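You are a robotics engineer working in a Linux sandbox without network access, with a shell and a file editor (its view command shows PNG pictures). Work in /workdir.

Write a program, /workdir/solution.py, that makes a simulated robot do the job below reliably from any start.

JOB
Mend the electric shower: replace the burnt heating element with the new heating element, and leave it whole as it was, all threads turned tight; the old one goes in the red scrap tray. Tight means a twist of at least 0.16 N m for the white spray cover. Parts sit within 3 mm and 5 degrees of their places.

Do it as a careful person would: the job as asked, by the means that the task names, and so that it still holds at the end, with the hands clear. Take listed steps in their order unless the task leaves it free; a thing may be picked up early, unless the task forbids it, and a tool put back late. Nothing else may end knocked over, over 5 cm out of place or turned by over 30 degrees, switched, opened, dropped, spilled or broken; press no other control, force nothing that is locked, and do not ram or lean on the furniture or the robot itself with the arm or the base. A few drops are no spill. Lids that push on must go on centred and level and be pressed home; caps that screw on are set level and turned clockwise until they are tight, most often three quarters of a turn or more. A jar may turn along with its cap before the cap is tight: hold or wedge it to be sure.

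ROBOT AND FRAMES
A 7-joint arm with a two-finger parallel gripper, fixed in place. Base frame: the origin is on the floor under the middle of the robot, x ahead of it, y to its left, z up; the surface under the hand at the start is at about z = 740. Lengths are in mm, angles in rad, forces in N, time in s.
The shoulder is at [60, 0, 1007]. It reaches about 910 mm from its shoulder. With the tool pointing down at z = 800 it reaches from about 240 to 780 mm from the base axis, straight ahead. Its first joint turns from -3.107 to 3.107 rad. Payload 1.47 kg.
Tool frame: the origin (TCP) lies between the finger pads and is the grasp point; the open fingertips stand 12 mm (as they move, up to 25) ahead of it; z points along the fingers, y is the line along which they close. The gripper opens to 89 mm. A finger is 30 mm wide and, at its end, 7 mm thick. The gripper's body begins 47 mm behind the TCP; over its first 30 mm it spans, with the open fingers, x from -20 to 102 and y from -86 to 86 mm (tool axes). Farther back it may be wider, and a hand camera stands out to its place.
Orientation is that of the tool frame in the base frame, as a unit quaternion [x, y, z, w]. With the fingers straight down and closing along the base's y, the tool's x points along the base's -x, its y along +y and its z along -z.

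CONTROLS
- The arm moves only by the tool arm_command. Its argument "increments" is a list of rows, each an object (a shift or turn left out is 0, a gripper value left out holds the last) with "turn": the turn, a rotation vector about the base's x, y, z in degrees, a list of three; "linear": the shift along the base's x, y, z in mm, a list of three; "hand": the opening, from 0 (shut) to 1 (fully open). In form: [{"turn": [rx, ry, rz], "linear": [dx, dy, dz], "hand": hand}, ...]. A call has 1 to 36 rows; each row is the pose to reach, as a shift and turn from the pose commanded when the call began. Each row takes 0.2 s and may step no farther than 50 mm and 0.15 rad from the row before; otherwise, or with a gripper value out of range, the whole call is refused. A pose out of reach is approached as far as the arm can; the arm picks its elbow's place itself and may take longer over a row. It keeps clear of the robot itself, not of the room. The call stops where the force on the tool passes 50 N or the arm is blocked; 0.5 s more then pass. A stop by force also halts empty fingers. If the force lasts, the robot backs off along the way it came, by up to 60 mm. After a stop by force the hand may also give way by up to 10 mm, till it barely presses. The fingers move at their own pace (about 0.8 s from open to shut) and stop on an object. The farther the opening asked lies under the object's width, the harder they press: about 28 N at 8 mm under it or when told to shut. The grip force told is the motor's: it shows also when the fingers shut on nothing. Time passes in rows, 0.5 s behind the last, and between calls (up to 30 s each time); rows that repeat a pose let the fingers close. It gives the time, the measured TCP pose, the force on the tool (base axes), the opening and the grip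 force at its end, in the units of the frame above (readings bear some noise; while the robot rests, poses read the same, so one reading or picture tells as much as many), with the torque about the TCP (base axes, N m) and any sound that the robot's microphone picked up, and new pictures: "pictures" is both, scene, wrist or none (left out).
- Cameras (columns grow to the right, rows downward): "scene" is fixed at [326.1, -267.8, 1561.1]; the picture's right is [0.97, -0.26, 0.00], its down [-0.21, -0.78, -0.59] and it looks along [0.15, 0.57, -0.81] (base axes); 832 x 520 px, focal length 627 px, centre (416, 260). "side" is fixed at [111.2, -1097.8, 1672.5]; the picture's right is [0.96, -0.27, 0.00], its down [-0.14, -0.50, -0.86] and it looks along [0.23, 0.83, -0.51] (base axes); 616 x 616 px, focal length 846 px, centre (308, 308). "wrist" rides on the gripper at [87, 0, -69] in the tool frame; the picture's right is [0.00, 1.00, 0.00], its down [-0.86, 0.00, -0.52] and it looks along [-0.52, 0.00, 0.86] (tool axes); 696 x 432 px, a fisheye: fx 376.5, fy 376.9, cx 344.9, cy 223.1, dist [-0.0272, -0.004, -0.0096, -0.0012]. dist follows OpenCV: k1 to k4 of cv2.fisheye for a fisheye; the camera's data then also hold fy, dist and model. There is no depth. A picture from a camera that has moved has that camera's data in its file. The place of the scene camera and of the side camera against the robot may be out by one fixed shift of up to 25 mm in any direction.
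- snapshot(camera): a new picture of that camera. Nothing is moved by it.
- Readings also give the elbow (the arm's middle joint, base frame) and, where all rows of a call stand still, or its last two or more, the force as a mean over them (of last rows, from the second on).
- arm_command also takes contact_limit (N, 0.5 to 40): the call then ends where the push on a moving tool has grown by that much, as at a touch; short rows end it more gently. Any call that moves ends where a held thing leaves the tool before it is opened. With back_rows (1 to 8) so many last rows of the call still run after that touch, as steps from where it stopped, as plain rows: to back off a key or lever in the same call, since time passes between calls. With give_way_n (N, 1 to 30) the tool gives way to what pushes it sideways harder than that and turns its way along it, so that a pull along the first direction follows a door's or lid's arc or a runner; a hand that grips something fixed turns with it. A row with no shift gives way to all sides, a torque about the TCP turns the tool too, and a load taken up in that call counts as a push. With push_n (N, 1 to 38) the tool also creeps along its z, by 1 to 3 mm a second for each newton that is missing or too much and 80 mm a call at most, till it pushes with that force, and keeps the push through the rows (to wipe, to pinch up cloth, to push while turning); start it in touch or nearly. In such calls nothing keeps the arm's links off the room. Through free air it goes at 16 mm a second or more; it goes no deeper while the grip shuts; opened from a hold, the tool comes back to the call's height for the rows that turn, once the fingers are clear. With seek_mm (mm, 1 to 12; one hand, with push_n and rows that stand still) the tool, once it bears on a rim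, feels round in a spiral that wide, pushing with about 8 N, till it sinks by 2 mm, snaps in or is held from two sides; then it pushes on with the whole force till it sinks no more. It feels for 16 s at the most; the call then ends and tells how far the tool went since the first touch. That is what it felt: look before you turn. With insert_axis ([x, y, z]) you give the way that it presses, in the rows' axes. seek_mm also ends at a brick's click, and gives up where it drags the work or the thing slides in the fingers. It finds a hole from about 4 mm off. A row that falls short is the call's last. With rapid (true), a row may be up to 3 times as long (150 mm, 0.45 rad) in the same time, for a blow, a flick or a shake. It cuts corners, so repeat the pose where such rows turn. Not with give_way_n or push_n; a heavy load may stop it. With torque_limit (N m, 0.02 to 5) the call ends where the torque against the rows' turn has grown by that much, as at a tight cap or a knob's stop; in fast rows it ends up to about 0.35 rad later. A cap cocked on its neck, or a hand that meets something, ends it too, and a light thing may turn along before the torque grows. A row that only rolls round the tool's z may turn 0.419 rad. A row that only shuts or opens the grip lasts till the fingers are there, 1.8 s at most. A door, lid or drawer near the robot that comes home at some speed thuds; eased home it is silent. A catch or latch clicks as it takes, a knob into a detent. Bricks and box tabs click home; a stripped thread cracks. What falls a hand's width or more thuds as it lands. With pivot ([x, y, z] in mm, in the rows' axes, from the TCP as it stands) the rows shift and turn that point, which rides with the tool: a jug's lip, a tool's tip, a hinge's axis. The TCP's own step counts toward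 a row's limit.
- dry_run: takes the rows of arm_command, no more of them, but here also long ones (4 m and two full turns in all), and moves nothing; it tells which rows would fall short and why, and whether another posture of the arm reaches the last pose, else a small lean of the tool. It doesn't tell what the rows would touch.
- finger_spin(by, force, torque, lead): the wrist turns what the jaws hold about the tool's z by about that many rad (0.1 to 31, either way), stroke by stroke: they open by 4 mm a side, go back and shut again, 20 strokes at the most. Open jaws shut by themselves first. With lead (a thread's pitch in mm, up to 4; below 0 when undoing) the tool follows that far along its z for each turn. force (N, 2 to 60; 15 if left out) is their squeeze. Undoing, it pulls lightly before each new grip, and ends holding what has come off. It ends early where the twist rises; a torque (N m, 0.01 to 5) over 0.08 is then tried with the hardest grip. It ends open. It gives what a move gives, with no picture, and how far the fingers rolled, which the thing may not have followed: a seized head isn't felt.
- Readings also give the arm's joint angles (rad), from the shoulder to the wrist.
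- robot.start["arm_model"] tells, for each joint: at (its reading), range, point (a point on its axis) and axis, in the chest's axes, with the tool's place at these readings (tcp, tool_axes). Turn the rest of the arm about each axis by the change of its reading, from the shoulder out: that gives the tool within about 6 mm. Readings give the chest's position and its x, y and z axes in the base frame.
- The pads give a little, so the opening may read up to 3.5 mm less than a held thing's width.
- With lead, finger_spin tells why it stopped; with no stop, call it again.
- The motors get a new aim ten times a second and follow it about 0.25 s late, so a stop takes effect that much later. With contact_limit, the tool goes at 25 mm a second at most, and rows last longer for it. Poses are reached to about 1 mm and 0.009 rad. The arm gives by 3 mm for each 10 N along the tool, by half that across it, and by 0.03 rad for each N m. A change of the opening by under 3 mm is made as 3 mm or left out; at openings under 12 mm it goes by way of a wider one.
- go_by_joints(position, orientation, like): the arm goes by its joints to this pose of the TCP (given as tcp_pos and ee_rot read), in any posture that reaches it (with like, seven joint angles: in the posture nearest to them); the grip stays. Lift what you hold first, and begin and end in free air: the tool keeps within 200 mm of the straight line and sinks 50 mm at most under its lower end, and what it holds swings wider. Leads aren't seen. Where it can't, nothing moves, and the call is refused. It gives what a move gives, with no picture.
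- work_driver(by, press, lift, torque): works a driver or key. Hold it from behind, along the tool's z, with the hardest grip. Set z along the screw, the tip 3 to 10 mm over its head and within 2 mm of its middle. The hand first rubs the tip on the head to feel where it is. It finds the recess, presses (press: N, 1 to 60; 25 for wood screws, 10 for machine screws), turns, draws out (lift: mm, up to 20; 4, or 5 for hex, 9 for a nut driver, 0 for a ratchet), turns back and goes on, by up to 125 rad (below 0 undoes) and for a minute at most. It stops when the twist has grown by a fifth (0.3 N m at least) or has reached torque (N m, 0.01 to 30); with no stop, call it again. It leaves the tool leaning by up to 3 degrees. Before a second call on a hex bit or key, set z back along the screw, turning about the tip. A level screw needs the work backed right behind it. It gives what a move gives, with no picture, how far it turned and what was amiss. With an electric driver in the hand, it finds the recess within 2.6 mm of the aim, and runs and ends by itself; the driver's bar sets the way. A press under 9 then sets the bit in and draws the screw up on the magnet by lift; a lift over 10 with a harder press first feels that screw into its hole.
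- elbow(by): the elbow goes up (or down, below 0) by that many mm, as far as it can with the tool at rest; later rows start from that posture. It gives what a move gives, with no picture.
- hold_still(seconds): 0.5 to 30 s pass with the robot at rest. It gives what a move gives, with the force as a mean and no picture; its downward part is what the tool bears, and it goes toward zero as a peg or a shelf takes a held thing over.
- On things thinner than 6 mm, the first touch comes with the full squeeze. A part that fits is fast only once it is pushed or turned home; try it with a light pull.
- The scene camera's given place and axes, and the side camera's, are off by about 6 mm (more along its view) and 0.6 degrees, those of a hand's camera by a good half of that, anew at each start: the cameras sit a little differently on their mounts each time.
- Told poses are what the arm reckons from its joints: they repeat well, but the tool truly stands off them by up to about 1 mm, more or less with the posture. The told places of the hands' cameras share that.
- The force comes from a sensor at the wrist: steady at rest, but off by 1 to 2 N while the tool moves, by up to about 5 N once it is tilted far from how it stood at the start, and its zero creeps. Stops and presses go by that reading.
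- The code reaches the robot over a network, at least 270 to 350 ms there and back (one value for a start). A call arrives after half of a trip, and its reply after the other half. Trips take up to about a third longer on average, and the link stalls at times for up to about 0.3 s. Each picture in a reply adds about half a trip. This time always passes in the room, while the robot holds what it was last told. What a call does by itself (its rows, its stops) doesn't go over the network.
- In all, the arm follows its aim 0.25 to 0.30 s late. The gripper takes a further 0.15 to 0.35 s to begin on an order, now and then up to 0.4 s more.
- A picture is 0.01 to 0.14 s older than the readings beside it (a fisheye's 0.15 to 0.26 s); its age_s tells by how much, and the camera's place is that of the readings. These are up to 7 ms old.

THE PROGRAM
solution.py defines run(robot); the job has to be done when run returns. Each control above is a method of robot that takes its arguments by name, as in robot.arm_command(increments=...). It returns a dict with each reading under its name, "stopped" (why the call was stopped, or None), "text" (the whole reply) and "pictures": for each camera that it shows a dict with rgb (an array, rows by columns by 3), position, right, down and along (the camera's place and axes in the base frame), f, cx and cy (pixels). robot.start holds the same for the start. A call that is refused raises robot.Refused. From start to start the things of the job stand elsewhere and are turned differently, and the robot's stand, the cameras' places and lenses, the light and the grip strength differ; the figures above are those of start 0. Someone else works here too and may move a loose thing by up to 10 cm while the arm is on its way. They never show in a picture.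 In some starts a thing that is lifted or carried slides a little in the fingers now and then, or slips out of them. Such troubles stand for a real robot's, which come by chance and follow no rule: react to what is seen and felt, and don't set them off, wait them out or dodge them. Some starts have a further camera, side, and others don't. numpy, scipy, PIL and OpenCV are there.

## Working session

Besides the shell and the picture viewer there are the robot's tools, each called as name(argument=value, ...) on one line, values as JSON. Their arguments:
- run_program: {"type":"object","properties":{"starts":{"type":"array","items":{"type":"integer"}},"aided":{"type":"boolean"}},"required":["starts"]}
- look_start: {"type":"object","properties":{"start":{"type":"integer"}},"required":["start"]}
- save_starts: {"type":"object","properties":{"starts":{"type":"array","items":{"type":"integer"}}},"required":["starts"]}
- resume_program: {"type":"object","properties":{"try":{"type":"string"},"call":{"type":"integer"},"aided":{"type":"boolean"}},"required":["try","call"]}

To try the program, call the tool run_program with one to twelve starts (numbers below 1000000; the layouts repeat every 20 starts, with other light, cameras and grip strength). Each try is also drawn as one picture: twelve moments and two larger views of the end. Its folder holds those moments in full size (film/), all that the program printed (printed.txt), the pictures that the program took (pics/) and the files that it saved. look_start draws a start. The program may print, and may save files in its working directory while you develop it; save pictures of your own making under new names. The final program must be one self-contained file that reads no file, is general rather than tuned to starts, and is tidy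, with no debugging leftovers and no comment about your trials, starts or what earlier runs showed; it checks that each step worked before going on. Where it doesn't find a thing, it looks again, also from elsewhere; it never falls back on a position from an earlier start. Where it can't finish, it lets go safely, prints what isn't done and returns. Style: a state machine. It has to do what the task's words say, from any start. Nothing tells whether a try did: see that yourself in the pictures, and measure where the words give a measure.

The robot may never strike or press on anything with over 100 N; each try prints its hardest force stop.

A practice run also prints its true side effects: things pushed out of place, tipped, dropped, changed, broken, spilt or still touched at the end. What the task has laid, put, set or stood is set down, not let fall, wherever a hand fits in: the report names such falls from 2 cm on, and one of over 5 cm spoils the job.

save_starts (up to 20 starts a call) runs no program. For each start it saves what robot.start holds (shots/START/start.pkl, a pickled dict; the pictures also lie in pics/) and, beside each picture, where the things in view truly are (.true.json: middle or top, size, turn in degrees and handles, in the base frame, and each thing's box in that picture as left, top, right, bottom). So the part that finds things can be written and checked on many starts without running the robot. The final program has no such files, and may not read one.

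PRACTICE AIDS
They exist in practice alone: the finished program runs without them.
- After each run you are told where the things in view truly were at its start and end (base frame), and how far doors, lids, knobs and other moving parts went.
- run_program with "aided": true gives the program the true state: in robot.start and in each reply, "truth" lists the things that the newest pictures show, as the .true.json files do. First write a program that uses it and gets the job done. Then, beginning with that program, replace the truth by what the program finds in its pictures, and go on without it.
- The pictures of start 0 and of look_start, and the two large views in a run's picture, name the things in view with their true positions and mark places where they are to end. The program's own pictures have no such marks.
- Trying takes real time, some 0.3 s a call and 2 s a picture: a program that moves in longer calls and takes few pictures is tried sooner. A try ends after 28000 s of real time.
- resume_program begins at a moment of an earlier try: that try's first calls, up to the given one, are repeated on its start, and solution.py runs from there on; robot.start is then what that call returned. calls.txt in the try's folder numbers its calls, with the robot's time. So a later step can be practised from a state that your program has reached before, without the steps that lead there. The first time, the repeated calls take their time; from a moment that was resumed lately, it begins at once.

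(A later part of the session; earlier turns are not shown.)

```bash
cd /workdir/dev; cat src/50_plan.py src/55_scout.py src/58_grip.py
```

```text
# ---------------------------------------------------------------- what stands on the table

class Solid:
    """The upright prism under a convex part."""

    def __init__(self, points):
        self.sides, self.top = ConvexHull(points[:, :2]).equations, points[:, 2].max()

    def gaps(self, points):
        return np.maximum((points[..., :2] @ self.sides[:, :2].T + self.sides[:, 2]).max(-1), points[..., 2] - self.top)


class Bench:
    """The table, the known things on it, and the patches that no picture showed bare."""

    CELL, CORNER, CELLS = 4.0, np.array([100.0, -950.0]), (225, 475)
    TALL, LEAN = 272.0, 0.2     # whatever is unknown counts as a leaflet that tall, leaning back by that slope

    def __init__(self, height):
        self.height = height
        self.poses, self.solids = {}, {}
        self.table = np.ones(self.CELLS, bool)
        self.gap_to_unknown = np.zeros(self.CELLS)

    def put(self, shape, pose):
        self.poses[shape] = pose
        self.solids[shape] = [Solid(pose @ points) for _, points in shape.parts]

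    def take(self, shape):
        self.poses.pop(shape, None)
        self.solids.pop(shape, None)

    def surface(self, corner=CORNER, cells=CELLS, cell=CELL):
        """A grid of points on the table."""
        level = corner + np.moveaxis(np.indices(cells), 0, 2) * cell
        return np.dstack([level, np.full(cells, self.height)])

    def lookup(self, chart, points):
        cells = np.clip(((points[..., :2] - self.CORNER) / self.CELL).round().astype(int), 0, np.array(self.CELLS) - 1)
        return chart[cells[..., 0], cells[..., 1]]

    def gaps(self, points, skip=()):
        """How far points are from the known things."""
        gaps = [solid.gaps(points) for shape, solids in self.solids.items() if shape not in skip for solid in solids]
        return np.min(gaps + [np.full(points.shape[:-1], 1e3)], axis=0)

    def floor(self, point, skip=()):
        """The height of the surface under a point."""
        return max([self.height] + [solid.top for shape, solids in self.solids.items() if shape not in skip for solid in solids
                                    if solid.top < point[2] and solid.gaps(point * [1, 1, 0]) < 0])

    def chart(self, views):
        grid = self.surface()
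        bare = np.dstack([view.shows([table], grid)[0] for view in views]).max(2) > 0.6
        patches, _ = ndimage.label(ndimage.binary_opening(bare | (self.gaps(grid) < 14), iterations=3))
        self.table = patches == np.bincount(patches[patches > 0]).argmax()
        self.table |= ~ndimage.binary_opening(~self.table, np.ones((9, 9)), border_value=1)
        unknown = ~self.table
        unknown[:int(np.median(self.table.argmax(0)[self.table.any(0)])) + 6] = False      # before the front edge
        self.gap_to_unknown = ndimage.distance_transform_edt(~unknown) * self.CELL

    def clearance(self, points, skip=()):
        """The least gap between points and all that stands on the table."""
        above = points[:, 2] - self.height
        unknown = np.maximum(self.lookup(self.gap_to_unknown, points - np.outer(above, self.LEAN * X)), above - self.TALL)
        return float(np.minimum(unknown, self.gaps(points, skip)).min())

    def spots(self, near, room):
        """Free places on the table, the best first: with so much room round them, and near a place."""
        grid = self.surface()[::5, ::5].reshape(-1, 3)
        free = np.minimum(self.lookup(ndimage.distance_transform_edt(self.table) * self.CELL, grid), self.gaps(grid))
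        merit = np.minimum(free, room) - 0.2 * np.linalg.norm(grid - near, axis=1)
        return [grid[index] for index in np.argsort(-merit)[:400] if free[index] > 0.55 * room]


# ---------------------------------------------------------------- getting about

def box_surface(low, high, spacing):
    edges = [np.linspace(a, b, int((b - a) / spacing) + 2) for a, b in zip(low, high)]
    points = np.array(list(itertools.product(*edges)))
    return points[np.any((points == low) | (points == high), axis=1)]


HAND_BODY = np.vstack([box_surface([-20, -86, -77], [102, 86, -47], 24), box_surface([62, -25, -95], [112, 25, -47], 24),
                       box_surface([-75, -30, -135], [-35, 30, -85], 24)]
                      + [circle(52, z, 12) for z in range(-290, -79, 35)])
NOTHING = np.zeros((0, 3))


@lru_cache(maxsize=None)
def finger_points(opening):
    return np.vstack([box_surface(low, high, 9) for low, high in finger_boxes(opening)])


class Pilot:
    """Takes the hand, and what it holds, from place to place without meeting anything."""

    MARGIN = 14.0
    SAG = 14.0          # a load may have slid that far out of the fingers
    LOOSE = 92.0        # loose things may have been moved: long ways lead over the tallest of them

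    def __init__(self, arm, camera, bench):
        self.arm, self.camera, self.bench, self.kinematics = arm, camera, bench, arm.kinematics
        self.load = NOTHING

    def clearance(self, pose, floor=0.0):
        points = pose @ np.vstack([HAND_BODY, finger_points(round(self.arm.opening)), self.load, self.load + [0, 0, self.SAG]])
        return min(self.bench.clearance(points), points[:, 2].min() - self.bench.height - floor)

    def can_work(self, grasp, skip=(), room=9.0):
        """Whether the arm reaches a grasp, with so much room round the hand."""
        body = grasp.pose @ HAND_BODY
        return (body[:, 2].min() - self.bench.height >= 9 and self.bench.clearance(body) >= room
                and self.bench.clearance(grasp.pose @ finger_points(grasp.opening), skip) >= 1.5
                and self.kinematics.posture(grasp.hover, grasp.pose) is not None)

    def is_cramped(self, pose):
        """Whether the arm has to fold up so far for a pose that it may go over into an awkward posture."""
        return self.kinematics.wrist_distance(pose) < 370

    def is_roomy(self, grasp):
        return not self.is_cramped(grasp.pose) and self.can_work(grasp, room=30.0)

    def ways(self, goal, then):
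        """Ways to a pose, the lowest first: straight, or as the joints would go if the wrist has to turn over."""
        kinematics, start = self.kinematics, self.arm.aim
        posture = kinematics.posture(goal, *then)
        heights = np.arange(min(start.p[2], goal.p[2]), self.bench.height + 420, 10)
        floor = self.LOOSE if level_distance(start.p, goal.p) > 40 else 0.0
        for by_joints, height in itertools.product((False, True), heights):
            first, last = start.at_height(max(height, start.p[2])), goal.at_height(max(height, goal.p[2]))
            if not by_joints:
                way = [first] + straight_way(first, last)
            else:
                ends = kinematics.follow(self.arm.joints, first), posture if posture is None else kinematics.follow(posture, last)
                if ends[0] is None or ends[1] is None:
                    continue
                way = [first] + kinematics.joint_way(*ends)[1:-1] + [last]
            if all(self.clearance(pose, floor) >= self.MARGIN for pose in way) and (
                    by_joints or kinematics.follow(self.arm.joints, *way, goal, *then) is not None):
                yield way

    def unwind(self):
        """Brings the arm back into its usual posture, high over the table."""
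        arm, bearing = self.arm, np.clip(self.kinematics.bearing(self.arm.pose.p), -60, 60)
        place = np.r_[self.kinematics.shoulder[:2], self.bench.height + 370] + 490 * direction(bearing)
        arm.move(arm.aim.at_height(max(arm.aim.p[2], place[2] - 40)))
        with contextlib.suppress(Trouble):
            arm.move(Pose(place, aligning(arm.aim.R[:, 2], -UP) @ arm.aim.R))
        home = Pose(place, hand_axes(bearing))
        arm.swing(home, self.kinematics.posture(home))

    def travel(self, goal, *then):
        """Goes to a pose, in a posture from which the further poses lie straight on."""
        awkward = abs(self.arm.joints[2]) > 1.0 and not self.arm.holding and level_distance(self.arm.aim.p, goal.p) > 40
        way = None if awkward else next(self.ways(goal, then), None)
        if way is None:
            self.unwind()
            way = next(self.ways(goal, then), None)
        if way is None:
            raise Trouble("there is no free way for the hand")
        corners = [self.arm.aim] + way + [goal]
        self.arm.trace([pose for a, b in zip(corners, corners[1:]) if np.abs(a.step_to(b)).max() > 1e-3
                        for pose in straight_way(a, b)] + [goal])

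    def viewpoint(self, target, distance, side=0.0, pitch=31.0):
        """A free pose for a look at a target, as near as may be to one asked; or None."""
        for extra, swing, tip in itertools.product((0, 60, 140), (0, 40, -40, 90, -90), (0, -16, 16, -31, 30)):
            pose = self.camera.aimed(target, distance + extra, self.kinematics.bearing(target) + side + swing, pitch + tip)
            if (self.clearance(pose, self.LOOSE) >= self.MARGIN and self.kinematics.wrist_distance(pose) > 290
                    and self.kinematics.posture(pose) is not None):
                return pose
        return None

    def look_at(self, target, distance, side=0.0, pitch=31.0):
        """A view of a target from above; `side` is the camera's heading, counted from the arm's."""
        pose = self.viewpoint(target, distance, side, pitch)
        if pose is None:
            raise Trouble("a place cannot be looked at")
        self.travel(pose)
        return self.camera.look(self.load)


# ---------------------------------------------------------------- looking for things

def guises(shape):
    return (COVER, FALLEN_COVER) if shape is COVER else (shape,)


class Scout:
    """Finds the shower and the loose things, and enters them on the bench."""

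    def __init__(self, pilot):
        self.pilot, self.camera, self.bench = pilot, pilot.camera, pilot.bench
        self.views, self.shower = [], None

    def sweep(self, side=0.0):
        """Views of the whole table from high up."""
        kinematics = self.pilot.kinematics
        foot = np.r_[kinematics.shoulder[:2], self.bench.height]
        bearings = (-32, 8, 45) if kinematics.bearing(self.pilot.arm.pose.p) < 8 else (45, 8, -32)
        return [self.pilot.look_at(foot + 520 * direction(bearing), 500, side) for bearing in bearings]

    def candidates(self, shape, views, around=None, rise=0.0):
        """Likely poses of a thing, the best first: all over the table, or round a place."""
        corner, cells = (Bench.CORNER, 2 * np.array(Bench.CELLS)) if around is None else (around[:2] - 200, (200, 200))
        surface = self.bench.surface(corner, cells, 2.0) + rise * UP
        on_table, poses = ndimage.binary_fill_holes(self.bench.table), []
        for _, pose in sorted((hit for view in views for hit in search(view, shape, surface)), key=lambda hit: -hit[0]):
            if self.bench.lookup(on_table, pose.p) and all(level_distance(pose.p, other.p) > 20 for other in poses):
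                poses.append(pose)
        return poses[:4]

    def spot(self, shape, views, around=None):
        """The pose of a thing that the views show resting in its usual way, or None."""
        return next(filter(None, (measure(views, shape, guess) for guess in self.candidates(shape, views, around))), None)

    def find(self, shape):
        """The pose of a loose thing: it is looked for where it was last, then all over the table."""
        for side in (0, 50):
            for place in self.places(shape, side):
                pose = self.examine(shape, place, side)
                if pose and shape is not TRAY and level_distance(pose.p, place) > 50:
                    pose = self.examine(shape, pose.p, side) or pose
                if pose:
                    self.bench.put(shape, pose)
                    return pose
        raise Trouble(f"the {shape.name} was not found")

    def places(self, shape, side):
        if shape in self.bench.poses:
            yield self.bench.poses[shape].p
        views = self.sweep(side)
        for guise in guises(shape):
            yield from (pose.p for pose in self.candidates(guise, views) if self.pilot.viewpoint(pose.p, 300, side))

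    def examine(self, shape, place, side):
        """The pose of a thing near a place, or None."""
        floor, distance = np.r_[place[:2], self.bench.height], 200 + 1.2 * shape.radius
        target = floor + (PLATE_TOP if level_distance(place, self.shower.p) < 90 else shape.radius / 2) * UP
        views = [self.pilot.look_at(target, distance, side)]
        if shape is TRAY:
            return self.spot(shape, views, around=place)
        views += [self.pilot.look_at(target, distance, side + swing, 0) for swing in (70, -70)]
        pose = next(filter(None, (recognise(views, guise, floor) for guise in guises(shape))), None)
        if pose and shape is CUP:
            return self.tell_ends(pose)
        if not pose and shape in ELEMENTS and level_distance(place, self.shower.p) < 30 and not self.socket_is_empty():
            return self.shower @ Pose(SEATS[shape] * UP)
        return pose

    def tell_ends(self, cup):
        """The cup's pose with its z to the closed end, from a look at one of the ends."""
        bearing, other_way = self.pilot.kinematics.bearing(cup.p), Pose(0 * UP, turn(X, 180))
        if cup.R[:, 2] @ (direction(bearing) + 2 * UP) < 0:
            cup = cup @ other_way
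        face, tilt = cup @ Pose(CUP_HALF * UP), tilt_of(cup.R[:, 2])
        side = wrap(heading_of(cup.R[:, 2]) - bearing) if tilt > 45 else 0
        return cup @ other_way if unevenness(self.pilot.look_at(face.p, 220, side, 31 - tilt / 2), face) > 0.1 else cup

    def socket_is_empty(self):
        socket = self.shower @ Pose(SOCKET_TOP * UP)
        return find_socket(self.pilot.look_at(socket.p, 180), socket) is not None

    def survey(self, side):
        """Finds the shower and charts the table."""
        views = self.sweep(side)
        for guess in self.candidates(COVER, views, rise=COVER_SEAT - COVER_SKIRT):
            views.append(self.pilot.look_at(guess.p, 280, side))
            cover = measure(views, COVER, guess)
            if cover:
                self.views = views + [self.pilot.look_at(cover.p + [x, y, -COVER_SEAT], 430, side)
                                      for x, y in ((-130, -170), (-130, 170), (10, 170))]
                self.chart(cover)
                return
        raise Trouble("the shower was not found")

    def calibrate(self, height):
        """Corrects the camera on the cover, whose height is known, and charts the table anew."""
        cover = self.bench.poses[COVER].at_height(height)
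        self.views += [self.pilot.look_at(cover.p, distance, side, pitch) for distance, side, pitch in (
            (170, 0, 25), (150, 90, 0), (160, 140, -5), (250, 70, 15),
            (250, -70, 15), (160, -140, -5), (150, -90, 0), (150, 0, 0))]
        self.chart(calibrate(self.camera, self.views, cover, height))

    def chart(self, cover):
        foot = cover.p - COVER_SEAT * UP
        wide = [view for view in self.views if view.eye.p[2] > foot[2] + 350]
        patches = [Patch(view, SHOWER, foot) for view in wide]
        guess = max((Pose(foot, turn(UP, heading)) for heading in SHOWER.headings),
                    key=lambda pose: sum(patch.overlap(pose)[0] for patch in patches))
        self.shower, _ = fit_shape(wide, SHOWER, guess, swivel(UP, 100))
        self.bench.height = foot[2]
        self.bench.put(SHOWER_BODY, self.shower)
        self.bench.put(COVER, cover)
        self.bench.chart(self.views)
        for shape in (TRAY, BOARD, NEW_ELEMENT):
            pose = self.spot(shape, wide)
            if pose:
                self.bench.put(shape, pose)
        self.bench.chart(self.views)


# ---------------------------------------------------------------- ways to grip

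HOVER = 60.0            # distance from a grip at which the hand takes a last look
KNOB_OPENING = 58
PLUG_PITCH = 55.0       # an element taken off the table at this pitch can be stood up by turning the wrist


class Grasp:
    """A pose of the hand at a thing, with the opening before the grip and the width gripped.

    The hand comes from the direction `way`.  With `feel`, it first touches the surface 2 mm under its
    fingertips.  A part that is held `ready` can go straight on to the shower.
    """

    def __init__(self, pose, opening, width=0.0, cost=0.0, way=UP, feel=False, ready=False):
        self.pose, self.opening, self.width, self.cost, self.feel, self.ready = pose, opening, width, cost, feel, ready
        self.hover = pose.shifted(HOVER * way)


def reaching(spot, axes, width, normal, depth):
    """The hand's pose with its pads at a spot and its fingertips so deep beyond that, against a normal."""
    tip = fingertip(width)
    pose = hand_with([-11 * np.clip(2 * axes[:, 0] @ normal, -1, 1), 0, tip - 5.5], spot, axes)
    foremost = np.min((pose @ fingertip_corners(width) - spot) @ normal)
    return pose.shifted(-(depth + foremost) * normal)


def axial_grasp(shape, pose, axes, cost=0.0):
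    """Across the axis of the cover's knob, of the cup or of an element that stands."""
    axis = pose.R[:, 2]
    ready = axes[:, 2] @ axis < -0.995
    if shape is COVER:
        hand = reaching(pose @ (11 * UP), axes, 2 * KNOB_RADIUS, axis, 7.2)
        return Grasp(hand, KNOB_OPENING, 2 * KNOB_RADIUS, cost, way=-axes[:, 2], ready=ready)
    rise, opening, width = (12.0, 74, 50) if shape is CUP else (7.5, 44, 20)
    return Grasp(reaching(pose @ (rise * UP), axes, width, UP, 10.0), opening, width, cost, ready=ready)


def round_grasps(shape, pose, facing):
    """Grips at the cover or the cup: the more in line with its axis, the better."""
    axis = pose.R[:, 2]
    standing = abs(axis[2]) > 0.998
    headings = facing + np.array([0, 45, -45, 90, -90, 135, -135]) if standing else heading_of(-axis) + np.array([0, 180])
    for heading, limit in itertools.product(headings, (55, 45, 35, 20)):
        in_line = -np.degrees(np.arctan2(axis @ direction(heading), axis[2]))
        for pitch in (limit, -limit) if standing and axis[2] < 0 else [np.clip(in_line, -limit, limit)]:
            cost = abs(wrap(in_line - pitch)) / 25 + abs(wrap(heading - facing)) / 400 + (pitch < -19)
            yield axial_grasp(shape, pose, hand_axes(heading, pitch), cost)


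def element_grasps(element, bench):
    """Grips at an element that lies: the one for plugging it in, then others across it and from end to end."""

    def grasp(spot, heading, pitch, opening, width, cost, ready=False):
        place, axes = element @ spot, hand_axes(heading_of(-element.R[:, 2]) + heading, pitch)
        depth = place[2] - bench.floor(place, ELEMENTS) - 2
        slant = tilt_of(abs(element.R.T @ axes[:, 2])[::-1])
        cost += 0 if ready else slant / 25 + 3 * (slant > 65)
        return Grasp(reaching(place, axes, width, UP, min(depth, 10)), opening, width, cost, feel=depth < 12, ready=ready)

    if abs(element.R[2, 0]) > 0.999 and element.p[2] < bench.height + ELEMENT_RADIUS + 2:
        yield grasp(21 * UP, 0, PLUG_PITCH, 38, 20, -2, ready=True)
    across = [(21 * UP, 0, 38, 20, 0), (12 * UP, 0, 38, 20, 0.5), (21 * UP, 0, 29, 20, 2), (-10 * UP, 0, 42, 24, 2)]
    lengthwise = [(side * Y, 90, 68, 54, 2 + abs(side) / 5) for side in (0, -4, 4, -8, 8)]
    for (spot, heading, *rest), flip, pitch in itertools.product(across + lengthwise, (0, 180), (0, 20, -20, 35, -35, 50)):
        yield grasp(spot, heading + flip, pitch, *rest)
```

```bash
cd /workdir/dev; cat src/60_job.py
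```

```text
# ---------------------------------------------------------------- handling the parts

THREAD_LENGTH, THREAD_PITCH = 6.0, 2.5
TIGHT = 0.27            # N m, well over the 0.16 N m asked for


class Fitter:
    """What the hand can do with the part that is being worked on."""

    def __init__(self, robot):
        self.arm = Arm(robot)
        self.camera = Camera(self.arm)
        self.bench = Bench(740.0)
        self.pilot = Pilot(self.arm, self.camera, self.bench)
        self.scout = Scout(self.pilot)
        self.part = self.in_hand = None

    @property
    def facing(self):
        return heading_of(self.scout.shower.R[:, 0])

    def on_axis(self, height):
        """A pose on the shower's axis, so high over the table."""
        return self.scout.shower @ Pose(height * UP)

    # ---- taking

    def grasps(self, pose):
        return element_grasps(pose, self.bench) if self.part in ELEMENTS else round_grasps(self.part, pose, self.facing)

    def best(self, grasps):
        """The workable grasp that costs the least and leaves the fingers the most room."""
        def rank(grasp):
            return grasp.cost - min(8, self.bench.clearance(grasp.pose @ finger_points(grasp.opening), [self.part]))

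        for grasp in sorted(grasps, key=rank):
            if self.pilot.can_work(grasp, [self.part]):
                return grasp
        raise Trouble(f"there is no room for the hand with the {self.part.name}")

    def approach(self, plan):
        """Goes over the part, makes sure of its pose and puts the open fingers round it.  Gives pose and grasp."""
        expected = self.bench.poses[self.part]
        grasp = plan(expected)
        self.pilot.travel(grasp.hover, grasp.pose)
        pose = measure([self.camera.look()], self.part, expected) or self.scout.find(self.part)
        self.bench.put(self.part, pose)
        if level_distance(pose.p, expected.p) > 8:
            raise Trouble(f"the {self.part.name} has moved")
        grasp = plan(pose)
        self.pilot.travel(grasp.hover, grasp.pose)
        self.arm.grip(grasp.opening)
        if grasp.feel:
            gap = 2 - (fingertip(grasp.width) - fingertip(grasp.opening)) * grasp.pose.R[2, 2]
            if abs(self.touch_down(grasp.pose.shifted(-gap * UP))) > 4:
                raise Trouble(f"the fingers did not get down beside the {self.part.name}")
            self.arm.shift(gap * UP)
        else:
            self.arm.lower(grasp.pose)
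        return pose, grasp

    def shut(self, width):
        self.arm.grip(0)
        if not -8 < self.arm.opening - width < 5:
            raise Trouble(f"the grip missed the {self.part.name}")
        self.arm.holding = True

    def carry(self, in_hand):
        """Notes that the part now goes with the hand, in this pose of the tool frame."""
        if self.part not in ELEMENTS:
            in_hand = Pose(in_hand.p, aligning(-UP, in_hand.R[:, 2]) @ turn(X, 180))
        self.in_hand, self.pilot.load = in_hand, in_hand @ self.part.points
        self.bench.take(self.part)

    def look_in_hand(self):
        """Measures how the cover or the cup sits in the fingers, and tells whether it could."""
        seen = self.part not in ELEMENTS and measure_held(self.camera.look(), self.part, self.in_hand)
        if seen:
            self.carry(seen)
        return bool(seen)

    # ---- putting

    def pitches(self):
        """The hand's pitch for each way in which the held part could rest, the usual way first."""
        ups = [self.in_hand.R @ up for up, _ in self.part.rests]
        return [float(np.degrees(np.arctan2(up[0], -up[2]))) for up in ups if abs(up[1]) < 0.7]

    def put_down(self, spot, heading, pitch, cost=0.0):
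        """The grasp in which the held part has come down on a spot."""
        axes = hand_axes(heading, pitch)
        lowest = min((self.pilot.load @ axes[2]).min(), (fingertip_corners(self.arm.opening) @ axes[2]).min() - 2)
        pose = hand_with(self.in_hand.p, spot, axes).at_height(spot[2] - lowest)
        return Grasp(pose, round(self.arm.opening) + 20, cost=cost + 3 * self.pilot.is_cramped(pose))

    def out_of_the_way(self, place, distance):
        """Whether a place is so far from where there is other work to do."""
        work = [self.scout.shower, self.bench.poses.get(NEW_ELEMENT)]
        return all(level_distance(place, pose.p) > distance for pose in work if pose)

    def parking(self):
        """A spot on the table, a heading and a pitch for putting the held part down so that it is easy to take again."""
        spots = [spot for spot in self.bench.spots(near=self.scout.shower @ (-150 * X), room=130) if self.out_of_the_way(spot, 240)]
        for pitch, spot in itertools.product((pitch for pitch in self.pitches() if abs(pitch) < 70), spots):
            bearing = self.arm.kinematics.bearing(spot)
            sides = [70, -70, 110, -110, 30, -30, 150, -150, 0]
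            for heading in [self.facing] * (self.part not in ELEMENTS) + [bearing + side for side in sides]:
                first = self.put_down(spot, heading, pitch)
                if self.pilot.is_roomy(first) and self.pilot.is_roomy(
                        min(self.grasps(first.pose @ self.in_hand), key=lambda grasp: grasp.cost)):
                    return spot, heading, pitch
        raise Trouble("there is no free place on the table")

    def touch_down(self, pose, early=4.0, late=5.0, force=3.0):
        """Comes down on to a pose till it touches, and gives how far above that pose it did."""
        if not self.arm.move(pose.shifted(early * UP), pace=5.0, contact_limit=max(force, 5.0)):
            if not self.arm.move(pose.shifted(-late * UP), pace=1.5, contact_limit=force, rest=1):
                return -late
        return self.arm.pose.p[2] - pose.p[2]

    def release(self):
        """Lets go and rises clear."""
        arm = self.arm
        if self.in_hand:
            self.bench.put(self.part, arm.pose @ self.in_hand)
        self.in_hand, self.pilot.load = None, NOTHING
        arm.grip(min(arm.opening + 20, OPEN))
        arm.shift(np.clip(self.bench.height + 300 - arm.pose.p[2], 0, HOVER) * UP)
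        arm.aim = arm.pose
        arm.grip(OPEN)

    # ---- work on the shower

    def feel_top(self, height, within=4.0):
        """Touches the top of what stands on the shower's axis, at about a height, with shut fingers.  Gives the true height."""
        pose = Pose(self.on_axis(0).p, hand_axes(self.facing)).at_height(height + fingertip(0))
        self.pilot.travel(pose.shifted(45 * UP), pose)
        self.arm.move(pose.shifted((within + 12) * UP), opening=0, rest=3)
        if abs(self.touch_down(pose, early=within, late=within + 1, force=2.0)) > within:
            raise Trouble(f"the {self.part.name} is not at its place on the shower")
        return self.arm.pose.p[2] - fingertip(0)

    def at_knob(self, rise, side):
        """The hand's pose at the knob of the cover, which stands so far above its seat."""
        cover = self.on_axis(COVER_SEAT + rise)
        return axial_grasp(COVER, cover, hand_axes(self.arm.kinematics.bearing(cover.p) + side)).pose

    def approach_knob(self):
        """Puts the open fingers round the knob of the cover on the shower, and gives how far that is above its seat."""
        cover, _ = self.approach(lambda pose: axial_grasp(COVER, pose, hand_axes(self.facing)))
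        return float(np.clip(cover.p[2] - self.on_axis(COVER_SEAT).p[2], 0, THREAD_LENGTH))

    def grip_knob(self, rise, side):
        """Lets go of the knob, rolls the hand to a side and grips again."""
        self.arm.grip(KNOB_OPENING)
        self.arm.move(self.at_knob(rise, 0))
        self.arm.settle(self.at_knob(rise, side))
        self.shut(2 * KNOB_RADIUS)

    def turn_knob(self, rise, sense, pace, **limits):
        """Turns the gripped knob by half a turn along its thread: off (sense 1) or on (-1)."""
        shares = np.linspace(0, 1, round(180 / pace) + 1)[1:]
        return self.arm.trace([self.at_knob(rise + sense * share * THREAD_PITCH / 2, sense * (180 * share - 90))
                               for share in shares], **limits)

    def find_holes(self, socket, tips, axes):
        """Looks at the pins over the socket and taps round for the holes.

        `tips` is where the pins end in the tool frame.  Gives None once they are in, else a better idea of that place."""
        arm = self.arm
        arm.settle(hand_with(tips, socket @ (9 * UP), axes))
        view = self.camera.look()
        pins, socket = find_pins(view, Pose(view.hand @ tips, socket.R)), find_socket(view, socket)
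        if pins is None or socket is None:
            raise Trouble("the pins or their holes are not seen")
        tips = view.hand.inverse() @ pins.p
        spots = np.array(list(itertools.product(np.arange(-3.0, 5.1, 0.25), np.arange(-1.0, 1.1, 0.25))))
        belief = np.exp(-0.5 * np.sum(((spots - PIN_LEAD) / [1.3, 0.35]) ** 2, axis=1))
        for _ in range(9):
            x, y = spots[belief.argmax()]
            arm.settle(hand_with(tips, socket @ [x, y, 3.0], axes))
            arm.move(hand_with(tips, socket @ [x, y, -4.5], axes), pace=1.0, contact_limit=3.0, rest=1)
            tapped = socket.inverse() @ arm.pose @ tips
            if tapped[2] < -3.0:
                return None
            arm.shift(3 * UP)
            if abs(tapped[2]) > 1.6:
                break
            belief *= 1 - 0.9 * np.exp(-np.sum(((spots - tapped[:2]) / 0.7) ** 2, axis=1))
        return tips - axes.T @ UP * tapped[2]


# ---------------------------------------------------------------- the state machine

# The steps in their order: the part, whether it goes on, and the step in words.
STEPS = ((COVER, False, "taking the spray cover off"),
         (CUP, False, "taking the blue cup off"),
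         (BURNT_ELEMENT, False, "putting the burnt heating element into the scrap tray"),
         (NEW_ELEMENT, True, "plugging the new heating element in"),
         (CUP, True, "putting the blue cup back on"),
         (COVER, True, "screwing the spray cover on tight"))
PATIENCE = 16           # decisions and troubles that one step may take


class Job(Fitter):
    """Each state does something, checks it and gives the next state.

    survey -> gauge -> advance -> decide, and then for each step
        off:  unscrew | pull | pick -> park | scrap -> (locate) -> decide -> advance
        on:   pick -> (park -> locate -> decide -> pick) -> plug | set_on -> press | tighten -> inspect -> advance
    Any trouble leads to recover, and so to a fresh look for the part.
    """

    def __init__(self, robot):
        super().__init__(robot)
        self.part, self.fitting, self.step, self.tries = COVER, False, -1, 0
        self.tops, self.trouble = {}, None

    def run(self):
        state = self.survey
        while state:
            try:
                state = state()
            except (Trouble, self.arm.robot.Refused) as trouble:
                self.trouble, self.tries = trouble, self.tries + 1
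                state = self.recover if self.tries < PATIENCE else self.give_up

    def is_seated(self, pose):
        off = self.on_axis(SEATS[self.part]).inverse() @ pose
        return level_distance(off.p, UP) < 6 and -4 < off.p[2] < 9 and tilt_of(off.R[:, 2]) < (3 if self.part is COVER else 8)

    def is_put_away(self, pose):
        if self.part is BURNT_ELEMENT:
            return TRAY in self.bench.poses and all(abs(self.bench.poses[TRAY].inverse() @ pose.p) < [54, 34, 10])
        standing = tilt_of(pose.R[:, 2]) < 5 and abs(pose.p[2] - self.bench.height - self.part.lying.p[2]) < 5
        return standing and self.out_of_the_way(pose.p, 200)

    # ---- states that steer

    def survey(self):
        self.scout.survey(side=(0, 40, -40)[self.tries % 3])
        return self.gauge

    def gauge(self):
        """Feels the height of the cover and corrects the camera on it."""
        self.tops[COVER] = self.feel_top(self.on_axis(COVER_SEAT + KNOB_TOP).p[2], within=12.0)
        self.arm.shift(40 * UP, opening=OPEN)
        self.scout.calibrate(self.tops[COVER] - KNOB_TOP)
        for part in (CUP, BURNT_ELEMENT):
            self.bench.put(part, self.on_axis(SEATS[part]))
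        return self.advance

    def advance(self):
        self.step, self.tries = self.step + 1, 0
        if self.step == len(STEPS):
            print("The shower is mended.")
            return None
        self.part, self.fitting, _ = STEPS[self.step]
        return self.locate if self.part is NEW_ELEMENT else self.decide

    def locate(self):
        self.scout.find(self.part)
        return self.decide

    def decide(self):
        """Chooses the next state by where the part is."""
        self.tries += 1
        if self.tries > PATIENCE:
            raise Trouble(f"the {self.part.name} does not get to its place")
        pose = self.bench.poses[self.part]
        if self.is_seated(pose):
            if self.part is COVER:
                return self.tighten if self.fitting else self.unscrew
            return self.press if self.fitting else self.pull
        return self.advance if not self.fitting and self.is_put_away(pose) else self.pick

    def recover(self):
        """Puts down what is still in the hand, or gets the hand clear and looks again."""
        if self.in_hand and self.arm.holding:
            self.arm.shift(20 * UP)
            return self.park
        self.release()
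        return self.locate if self.step >= 0 else self.survey

    def give_up(self):
        with contextlib.suppress(Trouble, self.arm.robot.Refused):
            if self.in_hand and self.arm.holding:
                self.arm.move(self.arm.aim.at_height(self.bench.height), pace=5.0, contact_limit=5.0)
        with contextlib.suppress(Trouble, self.arm.robot.Refused):
            self.release()
        print(f"Stopped: {self.trouble}.  Not done:", "; ".join(words for *_, words in STEPS[max(self.step, 0):]))

    # ---- states that take a part

    def unscrew(self):
        rise = self.approach_knob()
        for _ in range(9):
            self.grip_knob(rise, -90)
            if rise > THREAD_LENGTH - 0.7:
                in_hand = self.arm.pose.inverse() @ self.on_axis(COVER_SEAT + rise)
                if not self.arm.shift(8 * UP, pace=2.0, contact_limit=8):
                    self.carry(in_hand)
                    return self.park
                self.arm.move(self.at_knob(rise, -90))
            self.turn_knob(rise, 1, pace=7.5)
            rise = min(rise + THREAD_PITCH / 2, THREAD_LENGTH)
        raise Trouble("the spray cover does not come off its thread")

    def pull(self):
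        """Notes the height of the cup or the burnt element, and pulls it off the shower."""
        half, seat = self.part.points[:, 2].max(), self.on_axis(SEATS[self.part])
        top = self.feel_top(seat.p[2] + half)
        self.tops.setdefault(self.part, top)
        self.arm.shift(20 * UP)
        pose = seat.at_height(top - half)
        grasp = axial_grasp(self.part, pose, hand_axes(self.facing))
        self.arm.grip(grasp.opening)
        self.arm.lower(grasp.pose)
        self.shut(grasp.width)
        self.carry(self.arm.pose.inverse() @ pose)
        self.arm.shift(30 * UP, pace=3.0, rest=1)
        return self.park if self.part is CUP else self.scrap

    def pick(self):
        """Takes the loose part, however it lies."""
        pose, grasp = self.approach(lambda pose: self.best(self.grasps(pose)))
        self.shut(grasp.width)
        self.carry(grasp.pose.inverse() @ pose)
        self.arm.shift(40 * UP, pace=20.0)
        if self.part is BURNT_ELEMENT:
            return self.scrap
        if not (self.fitting and grasp.ready):
            return self.park
        return self.plug if self.part is NEW_ELEMENT else self.set_on

    # ---- states that put it somewhere

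    def park(self):
        """Puts the part on a free spot of the table, the right way up if the grip allows it."""
        spot, heading, pitch = self.parking()
        pose = self.put_down(spot, heading, pitch).pose
        self.pilot.travel(pose.shifted(35 * UP), pose)
        seen = self.look_in_hand()
        pitch = min(self.pitches(), key=lambda now: abs(now - pitch))
        early = self.touch_down(self.put_down(spot, heading, pitch).pose, late=10.0)
        if early > 30:
            raise Trouble("something is in the way")
        self.release()
        return self.decide if seen and abs(early) < 4 and abs(pitch) < 10 else self.locate

    def scrap(self):
        """Lays the burnt element in the tray, as flat as the grip allows."""
        tray, pitch = self.scout.find(TRAY), np.clip(min(self.pitches(), key=abs), -50, 50)
        pose = self.best(self.put_down(tray @ (TRAY_FLOOR * UP), heading_of(tray.R[:, 0]) + side, pitch, abs(np.sin(np.radians(side))))
                         for side in range(0, 360, 15)).pose
        self.pilot.travel(pose.shifted(45 * UP), pose)
        if self.touch_down(pose, early=6.0, late=10.0) > 14:
            raise Trouble("the burnt heating element met the tray's rim")
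        self.release()
        self.scout.find(TRAY)
        return self.locate

    def plug(self):
        """Stands the new element up and puts its pins into the socket."""
        socket, axes = self.on_axis(SOCKET_TOP), hand_axes(self.facing + 180, PLUG_PITCH - 90)
        tips = self.in_hand @ (-ELEMENT_HALF * UP)
        # A touch on the flat plate beside the socket tells how low the pins hang.
        beside = hand_with(tips, socket @ [0, 36, PLATE_TOP - SOCKET_TOP], axes)
        self.pilot.travel(beside.shifted(40 * UP), beside)
        tips = tips - axes.T @ UP * self.touch_down(beside, early=14.0, late=8.0)
        self.arm.shift(18 * UP)
        for _ in range(3):
            tips = self.find_holes(socket, tips, axes)
            if tips is None:
                self.arm.shift(-7 * UP, pace=1.0, contact_limit=6)
                self.release()
                self.bench.put(NEW_ELEMENT, self.on_axis(SEATS[NEW_ELEMENT]))
                return self.press
        raise Trouble("the pins did not find their holes")

    def set_on(self):
        """Sets the cup or the cover on the shower, centred and level."""
        place = self.on_axis(SEATS[self.part] + (THREAD_LENGTH if self.part is COVER else 1.0)).p

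        def seated():
            return hand_with(self.in_hand.p, place, hand_axes(self.facing, self.pitches()[0]))

        self.pilot.travel(seated().shifted(80 * UP), seated())
        if not self.look_in_hand():
            raise Trouble(f"the {self.part.name} is not seen in the hand")
        pose = seated()
        self.arm.settle(pose.at_height(self.arm.aim.p[2]))
        if self.touch_down(pose, early=10.0) > 3:
            self.arm.bear(10, seek_mm=5)
        if abs(self.arm.pose.p[2] - pose.p[2]) > 3:
            raise Trouble(f"the {self.part.name} does not go on")
        self.release()
        return self.tighten if self.part is COVER else self.press

    # ---- states that make it fast

    def press(self):
        """Presses the cup or the new element with the fingertips till its top is as low as it was before."""
        top = self.tops[CUP if self.part is CUP else BURNT_ELEMENT]
        self.feel_top(top)
        for _ in range(3):
            for force in (18, 37):
                self.arm.bear(force, seconds=1.4, give_way_n=1.5)
            self.arm.shift(25 * UP, rest=5)
            if self.feel_top(top) - top < 0.6:
                self.arm.shift(HOVER * UP, opening=OPEN)
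                return self.advance
        raise Trouble(f"the {self.part.name} does not go home")

    def tighten(self):
        rise = self.approach_knob()
        for _ in range(9):
            self.grip_knob(rise, 90)
            if self.turn_knob(rise - 0.6, -1, pace=4.5, torque_limit=0.2):
                for _ in range(12):
                    self.arm.move(Pose(self.arm.aim.p, turn(UP, -1.5) @ self.arm.aim.R), rest=2)
                    if self.arm.twist > TIGHT:
                        self.release()
                        return self.inspect
            rise = max(rise - THREAD_PITCH / 2, 0)
        self.release()
        return self.start_over

    def inspect(self):
        """Checks that the tight cover is level and as low as it was before."""
        seat = self.on_axis(COVER_SEAT)
        found = fit_cover(self.pilot.look_at(seat.p, 170, 0, 10), seat, level=False)
        if not found:
            raise Trouble("the spray cover is not seen on the shower")
        self.bench.put(COVER, found[0])
        return self.advance if found[0].p[2] - seat.p[2] < 2 and tilt_of(found[0].R[:, 2]) < 2 else self.start_over

    def start_over(self):
        """Takes off a cover that has not run home on its thread."""
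        self.tries += 2
        return self.unscrew


def run(robot):
    Job(robot).run()
```

```bash
cd /workdir/dev; cat debug.py off.py sum.sh q1.py mont.py; ls /workdir /workdir/runs | tail -80
```

```text
# ======== development hooks
import pickle, sys, time, functools, traceback, builtins
np.set_printoptions(precision=2, suppress=True, linewidth=200)
_N = [0]; STATE = ['v']; _CALLS = [0]; _G = globals(); _AG = [0]; _J = [None]; TRUTH = {}
def _look(self, load=()):
    reply = self.arm.robot.snapshot(camera="wrist"); _CALLS[0] += 1
    picture = reply["pictures"]["wrist"]
    self.truth = {t['name']: t for t in reply.get("truth") or [] if 'centre' in t}; TRUTH.update(self.truth)
    fr = sys._getframe(1)
    while fr.f_code.co_name in ('new', 'look_at', '<listcomp>') and fr.f_back: fr = fr.f_back
    tag = STATE[0] + '-' + fr.f_code.co_name; j = _J[0]
    pickle.dump(dict(pic=picture, p=self.arm.pose.p, R=self.arm.pose.R, opening=self.arm.opening, truth=reply.get('truth'), tint=self.tint, load=load,
                     mount=(self.mount.p, self.mount.R), q=self.arm.joints, t=self.arm.reply['t'], part=j and j.part.name, height=j and j.bench.height,
                     floor=fr.f_locals.get('floor'), shower=j and j.scout.shower and (j.scout.shower.p, j.scout.shower.R)), open('%03d_%s.pkl' % (_N[0], tag), 'wb'))
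    view = View(picture, self.arm.pose, self.arm.opening, self, load); view.n = _N[0]; view.truth = self.truth
    _N[0] += 1
    return view
Camera.look = _look
NAMES = {'blue cup': 'blue chamber cup', 'spray cover': 'white spray cover', 'scrap tray': 'red scrap tray'}
def _truth(view, shape): return view.truth.get(NAMES.get(shape.name, shape.name))
def _vs(view, shape, pose):
    t = _truth(view, shape)
    if not pose: return 'None truth %s' % (t and (t['centre'], t['yaw'], t['tilt']),)
    c = pose @ ([0, 0, -29.5] if shape.name == COVER.name else [0, 0, 0])
    return 'at %s tilt %.1f' % (c.round(1), tilt_of(pose.R[:, 2])) + (' err %s (yaw %s tilt %s)' % ((c - t['centre']).round(1), t['yaw'], t['tilt']) if t else '')
def _wrap(owner, name, after=None, before=None):
    old = getattr(owner, name) if not isinstance(owner, dict) else owner[name]
    @functools.wraps(old)
    def new(*a, **k):
        if before: before(*a, **k)
        r = old(*a, **k)
        if after: after(r, *a, **k)
        return r
    if isinstance(owner, dict): owner[name] = new
    else: setattr(owner, name, new)
def _state(name):
    old = getattr(Job, name)
    @functools.wraps(old)
    def new(self):
        STATE[0] = name; _J[0] = self
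        if name not in ('decide', 'advance'): print('== %s %s t=%.0f call %d' % (name, self.part.name.split()[0], self.arm.reply['t'], _CALLS[0]))
        try: return old(self)
        except (Trouble, self.arm.robot.Refused) as e:
            print('!! %d %s: %s | p %s op %.0f call %d' % (self.step, name, e, self.arm.pose.p.round(), self.arm.opening, _CALLS[0]))
            print('   q', self.arm.joints, [f.name for f in traceback.extract_tb(e.__traceback__) if f.name != 'new'])
            if 'short' in str(e) or 'slipped' in str(e): print('   ', self.arm.reply['text'][-500:].split('elbow')[-1].split('chest pos')[0].replace('\n', ' | '))
            raise
    setattr(Job, name, new)
_names = list(Job.__dict__)
for _n in _names[_names.index('survey'):]:
    if callable(Job.__dict__[_n]) and Job.__dict__[_n].__code__.co_argcount == 1: _state(_n)
def _read(r, self, reply):
    if reply is not self.robot.start: _CALLS[0] += 1
    if 'heard' in reply['text']: print('   HEARD', reply['text'].split('heard:')[1].split('\n')[0], 't', reply['t'], 'call', _CALLS[0], self.pose.p)
_wrap(Arm, 'read', _read)
_wrap(_G, 'fit_shape', lambda r, *a, **k: _AG.__setitem__(0, r[1]))
_wrap(_G, 'measure', lambda r, views, shape, guess: print('   measure', views[-1].n, shape.name, _vs(views[-1], shape, r), 'agree %.2f' % _AG[0] if shape is not COVER else ''))
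_wrap(_G, 'recognise', lambda r, views, shape, floor: print('   recognise', views[0].n, shape.name, _vs(views[0], shape, r), 'agree %.2f' % _AG[0]))
_wrap(_G, 'unevenness', lambda r, view, face: print('   uneven %.3f' % r, view.n, 'face tilt %.0f' % tilt_of(face.R[:, 2])))
_wrap(_G, 'calibrate', lambda r, cam, *a: print('   calibrated', r.p, cam.mount.p))
_wrap(Scout, 'chart', lambda r, self, *a: print('   shower', self.shower.p, round(heading_of(self.shower.R[:, 0]), 2)))
_wrap(Scout, 'socket_is_empty', lambda r, *a: print('   socket empty', r))
_wrap(Pilot, 'unwind', before=lambda self: print('   UNWIND', self.arm.pose.p, self.arm.joints), after=lambda r, self: print('   unwound', self.arm.joints))
_wrap(Fitter, 'touch_down', lambda r, self, *a, **k: print('   touch %.1f' % r, self.arm.pose.p, 'F', self.arm.force))
_wrap(Fitter, 'shut', lambda r, self, *a: STATE[0] in ('unscrew', 'tighten') or print('   shut', self.arm.opening, 'gf', self.arm.reply['grasp_force'], 'p', self.arm.pose.p))
_wrap(Fitter, 'look_in_hand', lambda r, self: self.part in ELEMENTS or print('   in hand', r, _N[0] - 1, self.in_hand.p, 'pitch %.1f' % self.pitches()[0], _vs(self.camera, self.part, self.arm.pose @ self.in_hand), '%.2f' % _AG[0]))
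_wrap(Fitter, 'best', lambda r, self, e: print('   grasp', r.pose.p, 'pitch %.0f' % (np.degrees(np.arcsin(r.pose.R[2, 0]))), 'heading %.0f' % heading_of(np.cross(r.pose.R[:, 1], -UP)), r.opening, r.width, 'cost %.1f' % r.cost, 'feel' * bool(r.feel), 'ready' * bool(r.ready)))
_wrap(Fitter, 'parking', lambda r, self: print('   parking', r[0], 'heading %.0f pitch %.0f' % r[1:]))
_wrap(Arm, 'bear', lambda r, self, f, *a, **k: print('   bear', f, self.pose.p, 'F', self.force, self.reply['text'].split('chest axes')[1].split('\n', 1)[-1][:200] if 'seek_mm' in k else ''))
_wrap(_G, 'find_pins', lambda r, view, e: print('   pins', view.n, None if r is None else (e.inverse() @ r.p, view.hand.inverse() @ r.p), '%.2f' % _AG[0], (lambda t: t and (t['centre'], t['tilt']))(_truth(view, NEW_ELEMENT))))
_wrap(_G, 'find_socket', lambda r, view, s: print('   holes', r and s.inverse() @ r.p))
def _trace(r, self, poses, opening=None, **k):
    if STATE[0] == 'plug' and k.get('contact_limit') in (3, 6):
        loc = sys._getframe(2).f_back.f_locals
        print('   tap', r, self.pose.p, 'aimed', poses[-1].p, 'F', self.force, (loc['socket'].inverse() @ self.pose @ loc['tips']) if 'belief' in loc else '')
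    if len(poses) > 3 and not k and np.linalg.norm(self.pose.p - self.aim.p) > 2: print('   OFF', self.pose.p - self.aim.p, self.force)
_wrap(Arm, 'trace', _trace)
_wrap(Fitter, 'turn_knob', lambda r, self, *a, **k: r and print('   tight at', a, self.arm.twist))
_wrap(Fitter, 'release', before=lambda self, *a: print('   release', self.part.name, self.arm.pose.p, 'T', self.arm.twist))
_wrap(_G, 'fit_cover', lambda r, view, guess, level=True: STATE[0] == 'inspect' and print('   inspect', r and (r[0].p - guess.p, tilt_of(r[0].R[:, 2]))))
def print(*a):
    line = ' '.join(map(str, a)); open('log.txt', 'a').write(line + '\n')
    if line.startswith(('!!', 'Stopped', 'The shower', '##')): builtins.print(line[:200])
"""offline loader"""
import glob, pickle, os, sys, time
for f in sorted(glob.glob('/workdir/dev/src/*.py')): exec(compile(open(f).read(), f, 'exec'))
np.set_printoptions(precision=2, suppress=True, linewidth=170)
LAY=pickle.load(open('/workdir/dev/layouts.pkl','rb'))
class FakeCam(Camera):
    def __init__(s): pass
def load(run, pat='*', cam=None):
    out=[]; fs=sorted(glob.glob(f'/workdir/runs/{run}/[0-9]*_{pat}.pkl')) if isinstance(pat,str) else [glob.glob(f'/workdir/runs/{run}/{i:03d}_*.pkl')[0] for i in pat]
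    for f in fs:
        d=pickle.load(open(f,'rb'))
        if cam is None:
            cam=FakeCam(); cam.mount=Pose(*d['mount'])
            cam.tint=d.get('tint')
            if cam.tint is None and 'table_tint' in globals(): cam.tint=table_tint(pickle.load(open(f'/workdir/shots/{int(run.split("start")[1])%20}/start.pkl','rb'))['pictures']['wrist']['rgb'])
        v=View(d['pic'],Pose(d['p'],d['R']),d['opening'],cam,d.get('load',())); v.d=d; v.name=os.path.basename(f)[:-4]
        v.truth={t['name']:t for t in d['truth'] or [] if 'centre' in t}; out.append(v)
    return out
RUNS=sorted([os.path.basename(f) for f in glob.glob('/workdir/runs/019_*')+glob.glob('/workdir/runs/020_*')],key=lambda s:int(s.split('start')[1]))
def save(ims,cols,out='a',scale=1):
    ims=[np.dstack([i]*3) if i.ndim==2 else i for i in ims]
    ims=[cv2.resize(np.clip(i,0,255).astype(np.uint8),None,fx=scale,fy=scale,interpolation=cv2.INTER_AREA if scale<1 else cv2.INTER_CUBIC) for i in ims]
    H=max(i.shape[0] for i in ims); W=max(i.shape[1] for i in ims)
    ims=[cv2.copyMakeBorder(i,0,H-i.shape[0],0,W-i.shape[1],0) for i in ims]
    while len(ims)%cols: ims.append(ims[0]*0)
    cv2.imwrite(f'/workdir/tmp/{out}.png',np.vstack([np.hstack(ims[i:i+cols]) for i in range(0,len(ims),cols)])[:,:,::-1])
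#!/bin/bash
# summary of the logs of a batch
for r in /workdir/runs/$1_*; do echo "-- $(basename $r) $(grep '^==' $r/log.txt | tail -1)"; grep -E "${2:-^!!|##|UNWIND}" $r/log.txt | cut -c1-${3:-170}; done
from off import *
ims=[]
for run,idx,name in [('036_start15',20,'burnt'),('036_start9',20,'burnt'),('036_start13',59,'new'),('036_start6',20,'burnt')]:
    for v in load(run,[idx,idx+1,idx+2]):
        t=v.truth[name+' heating element']; c=v.project(np.array(t['centre'])).astype(int); x0,y0=max(c[0]-60,0),max(c[1]-60,0)
        crop=lambda im: im[y0:y0+120,x0:x0+120]
        col=np.moveaxis(v.colour-v.camera.tint,2,0)
        ims.append(crop(v.rgb*1.3)); ims.append(crop(np.dstack([brass(*col),pale(*col),sooty(*col)])*255))
        P=np.array(t['centre'])
save(ims,6,scale=2.1)
import sys, pickle, numpy as np, cv2
def load(f):
    if f.endswith('.pkl'): return pickle.load(open(f,'rb'))['pic']['rgb'][:,:,::-1].copy()
    return cv2.imread(f)
def mont(files, cols=2, scale=1.3, crop=None, out='/workdir/tmp/a.png', gain=1.3):
    ims=[]
    for f in files:
        im=load(f) if isinstance(f,str) else f
        if crop: im=im[crop[1]:crop[3],crop[0]:crop[2]]
        im=cv2.resize(im,None,fx=scale,fy=scale,interpolation=cv2.INTER_CUBIC)
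        im=np.clip(im*gain,0,255).astype(np.uint8)
        if isinstance(f,str): cv2.putText(im,'/'.join(f.split('/')[-2:])[-28:],(5,18),0,0.55,(0,255,255),1)
        ims.append(im)
    H=max(i.shape[0] for i in ims); W=max(i.shape[1] for i in ims)
    ims=[cv2.copyMakeBorder(i,0,H-i.shape[0],0,W-i.shape[1],0) for i in ims]
    while len(ims)%cols: ims.append(ims[0]*0)
    cv2.imwrite(out,np.vstack([np.hstack(ims[i:i+cols]) for i in range(0,len(ims),cols)]))
if __name__=='__main__':
    import argparse
    p=argparse.ArgumentParser(); p.add_argument('f',nargs='+'); p.add_argument('-c',type=int,default=2); p.add_argument('-s',type=float,default=1.3); p.add_argument('-r',type=int,nargs=4); p.add_argument('-o',default='/workdir/tmp/a.png'); p.add_argument('-g',type=float,default=1.3)
    a=p.parse_args(); mont(a.f,a.c,a.s,a.r,a.o,a.g)
020_start0
020_start1
020_start10
020_start12
020_start13
020_start15
020_start16
020_start2
020_start5
020_start7
020_start8
020_start9
021_start6
022_start6
023_start6
024_start6
025_start6
026_start6
027_start2
027_start6
028_start2
028_start5
029_start2
029_start5
029_start8
030_start0
030_start1
030_start10
030_start11
030_start12
030_start13
030_start3
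030_start4
030_start6
030_start7
030_start8
030_start9
031_start102
031_start122
031_start142
031_start162
031_start182
031_start202
031_start22
031_start222
031_start242
031_start42
031_start62
031_start82
032_start105
032_start125
032_start145
032_start165
032_start185
032_start205
032_start225
032_start245
032_start25
032_start45
032_start65
032_start85
033_start0
033_start11
033_start12
033_start13
033_start14
033_start15
033_start3
033_start6
033_start7
033_start9
034_start302
034_start305
035_start7
036_start0
036_start13
036_start15
036_start6
036_start7
036_start9
```

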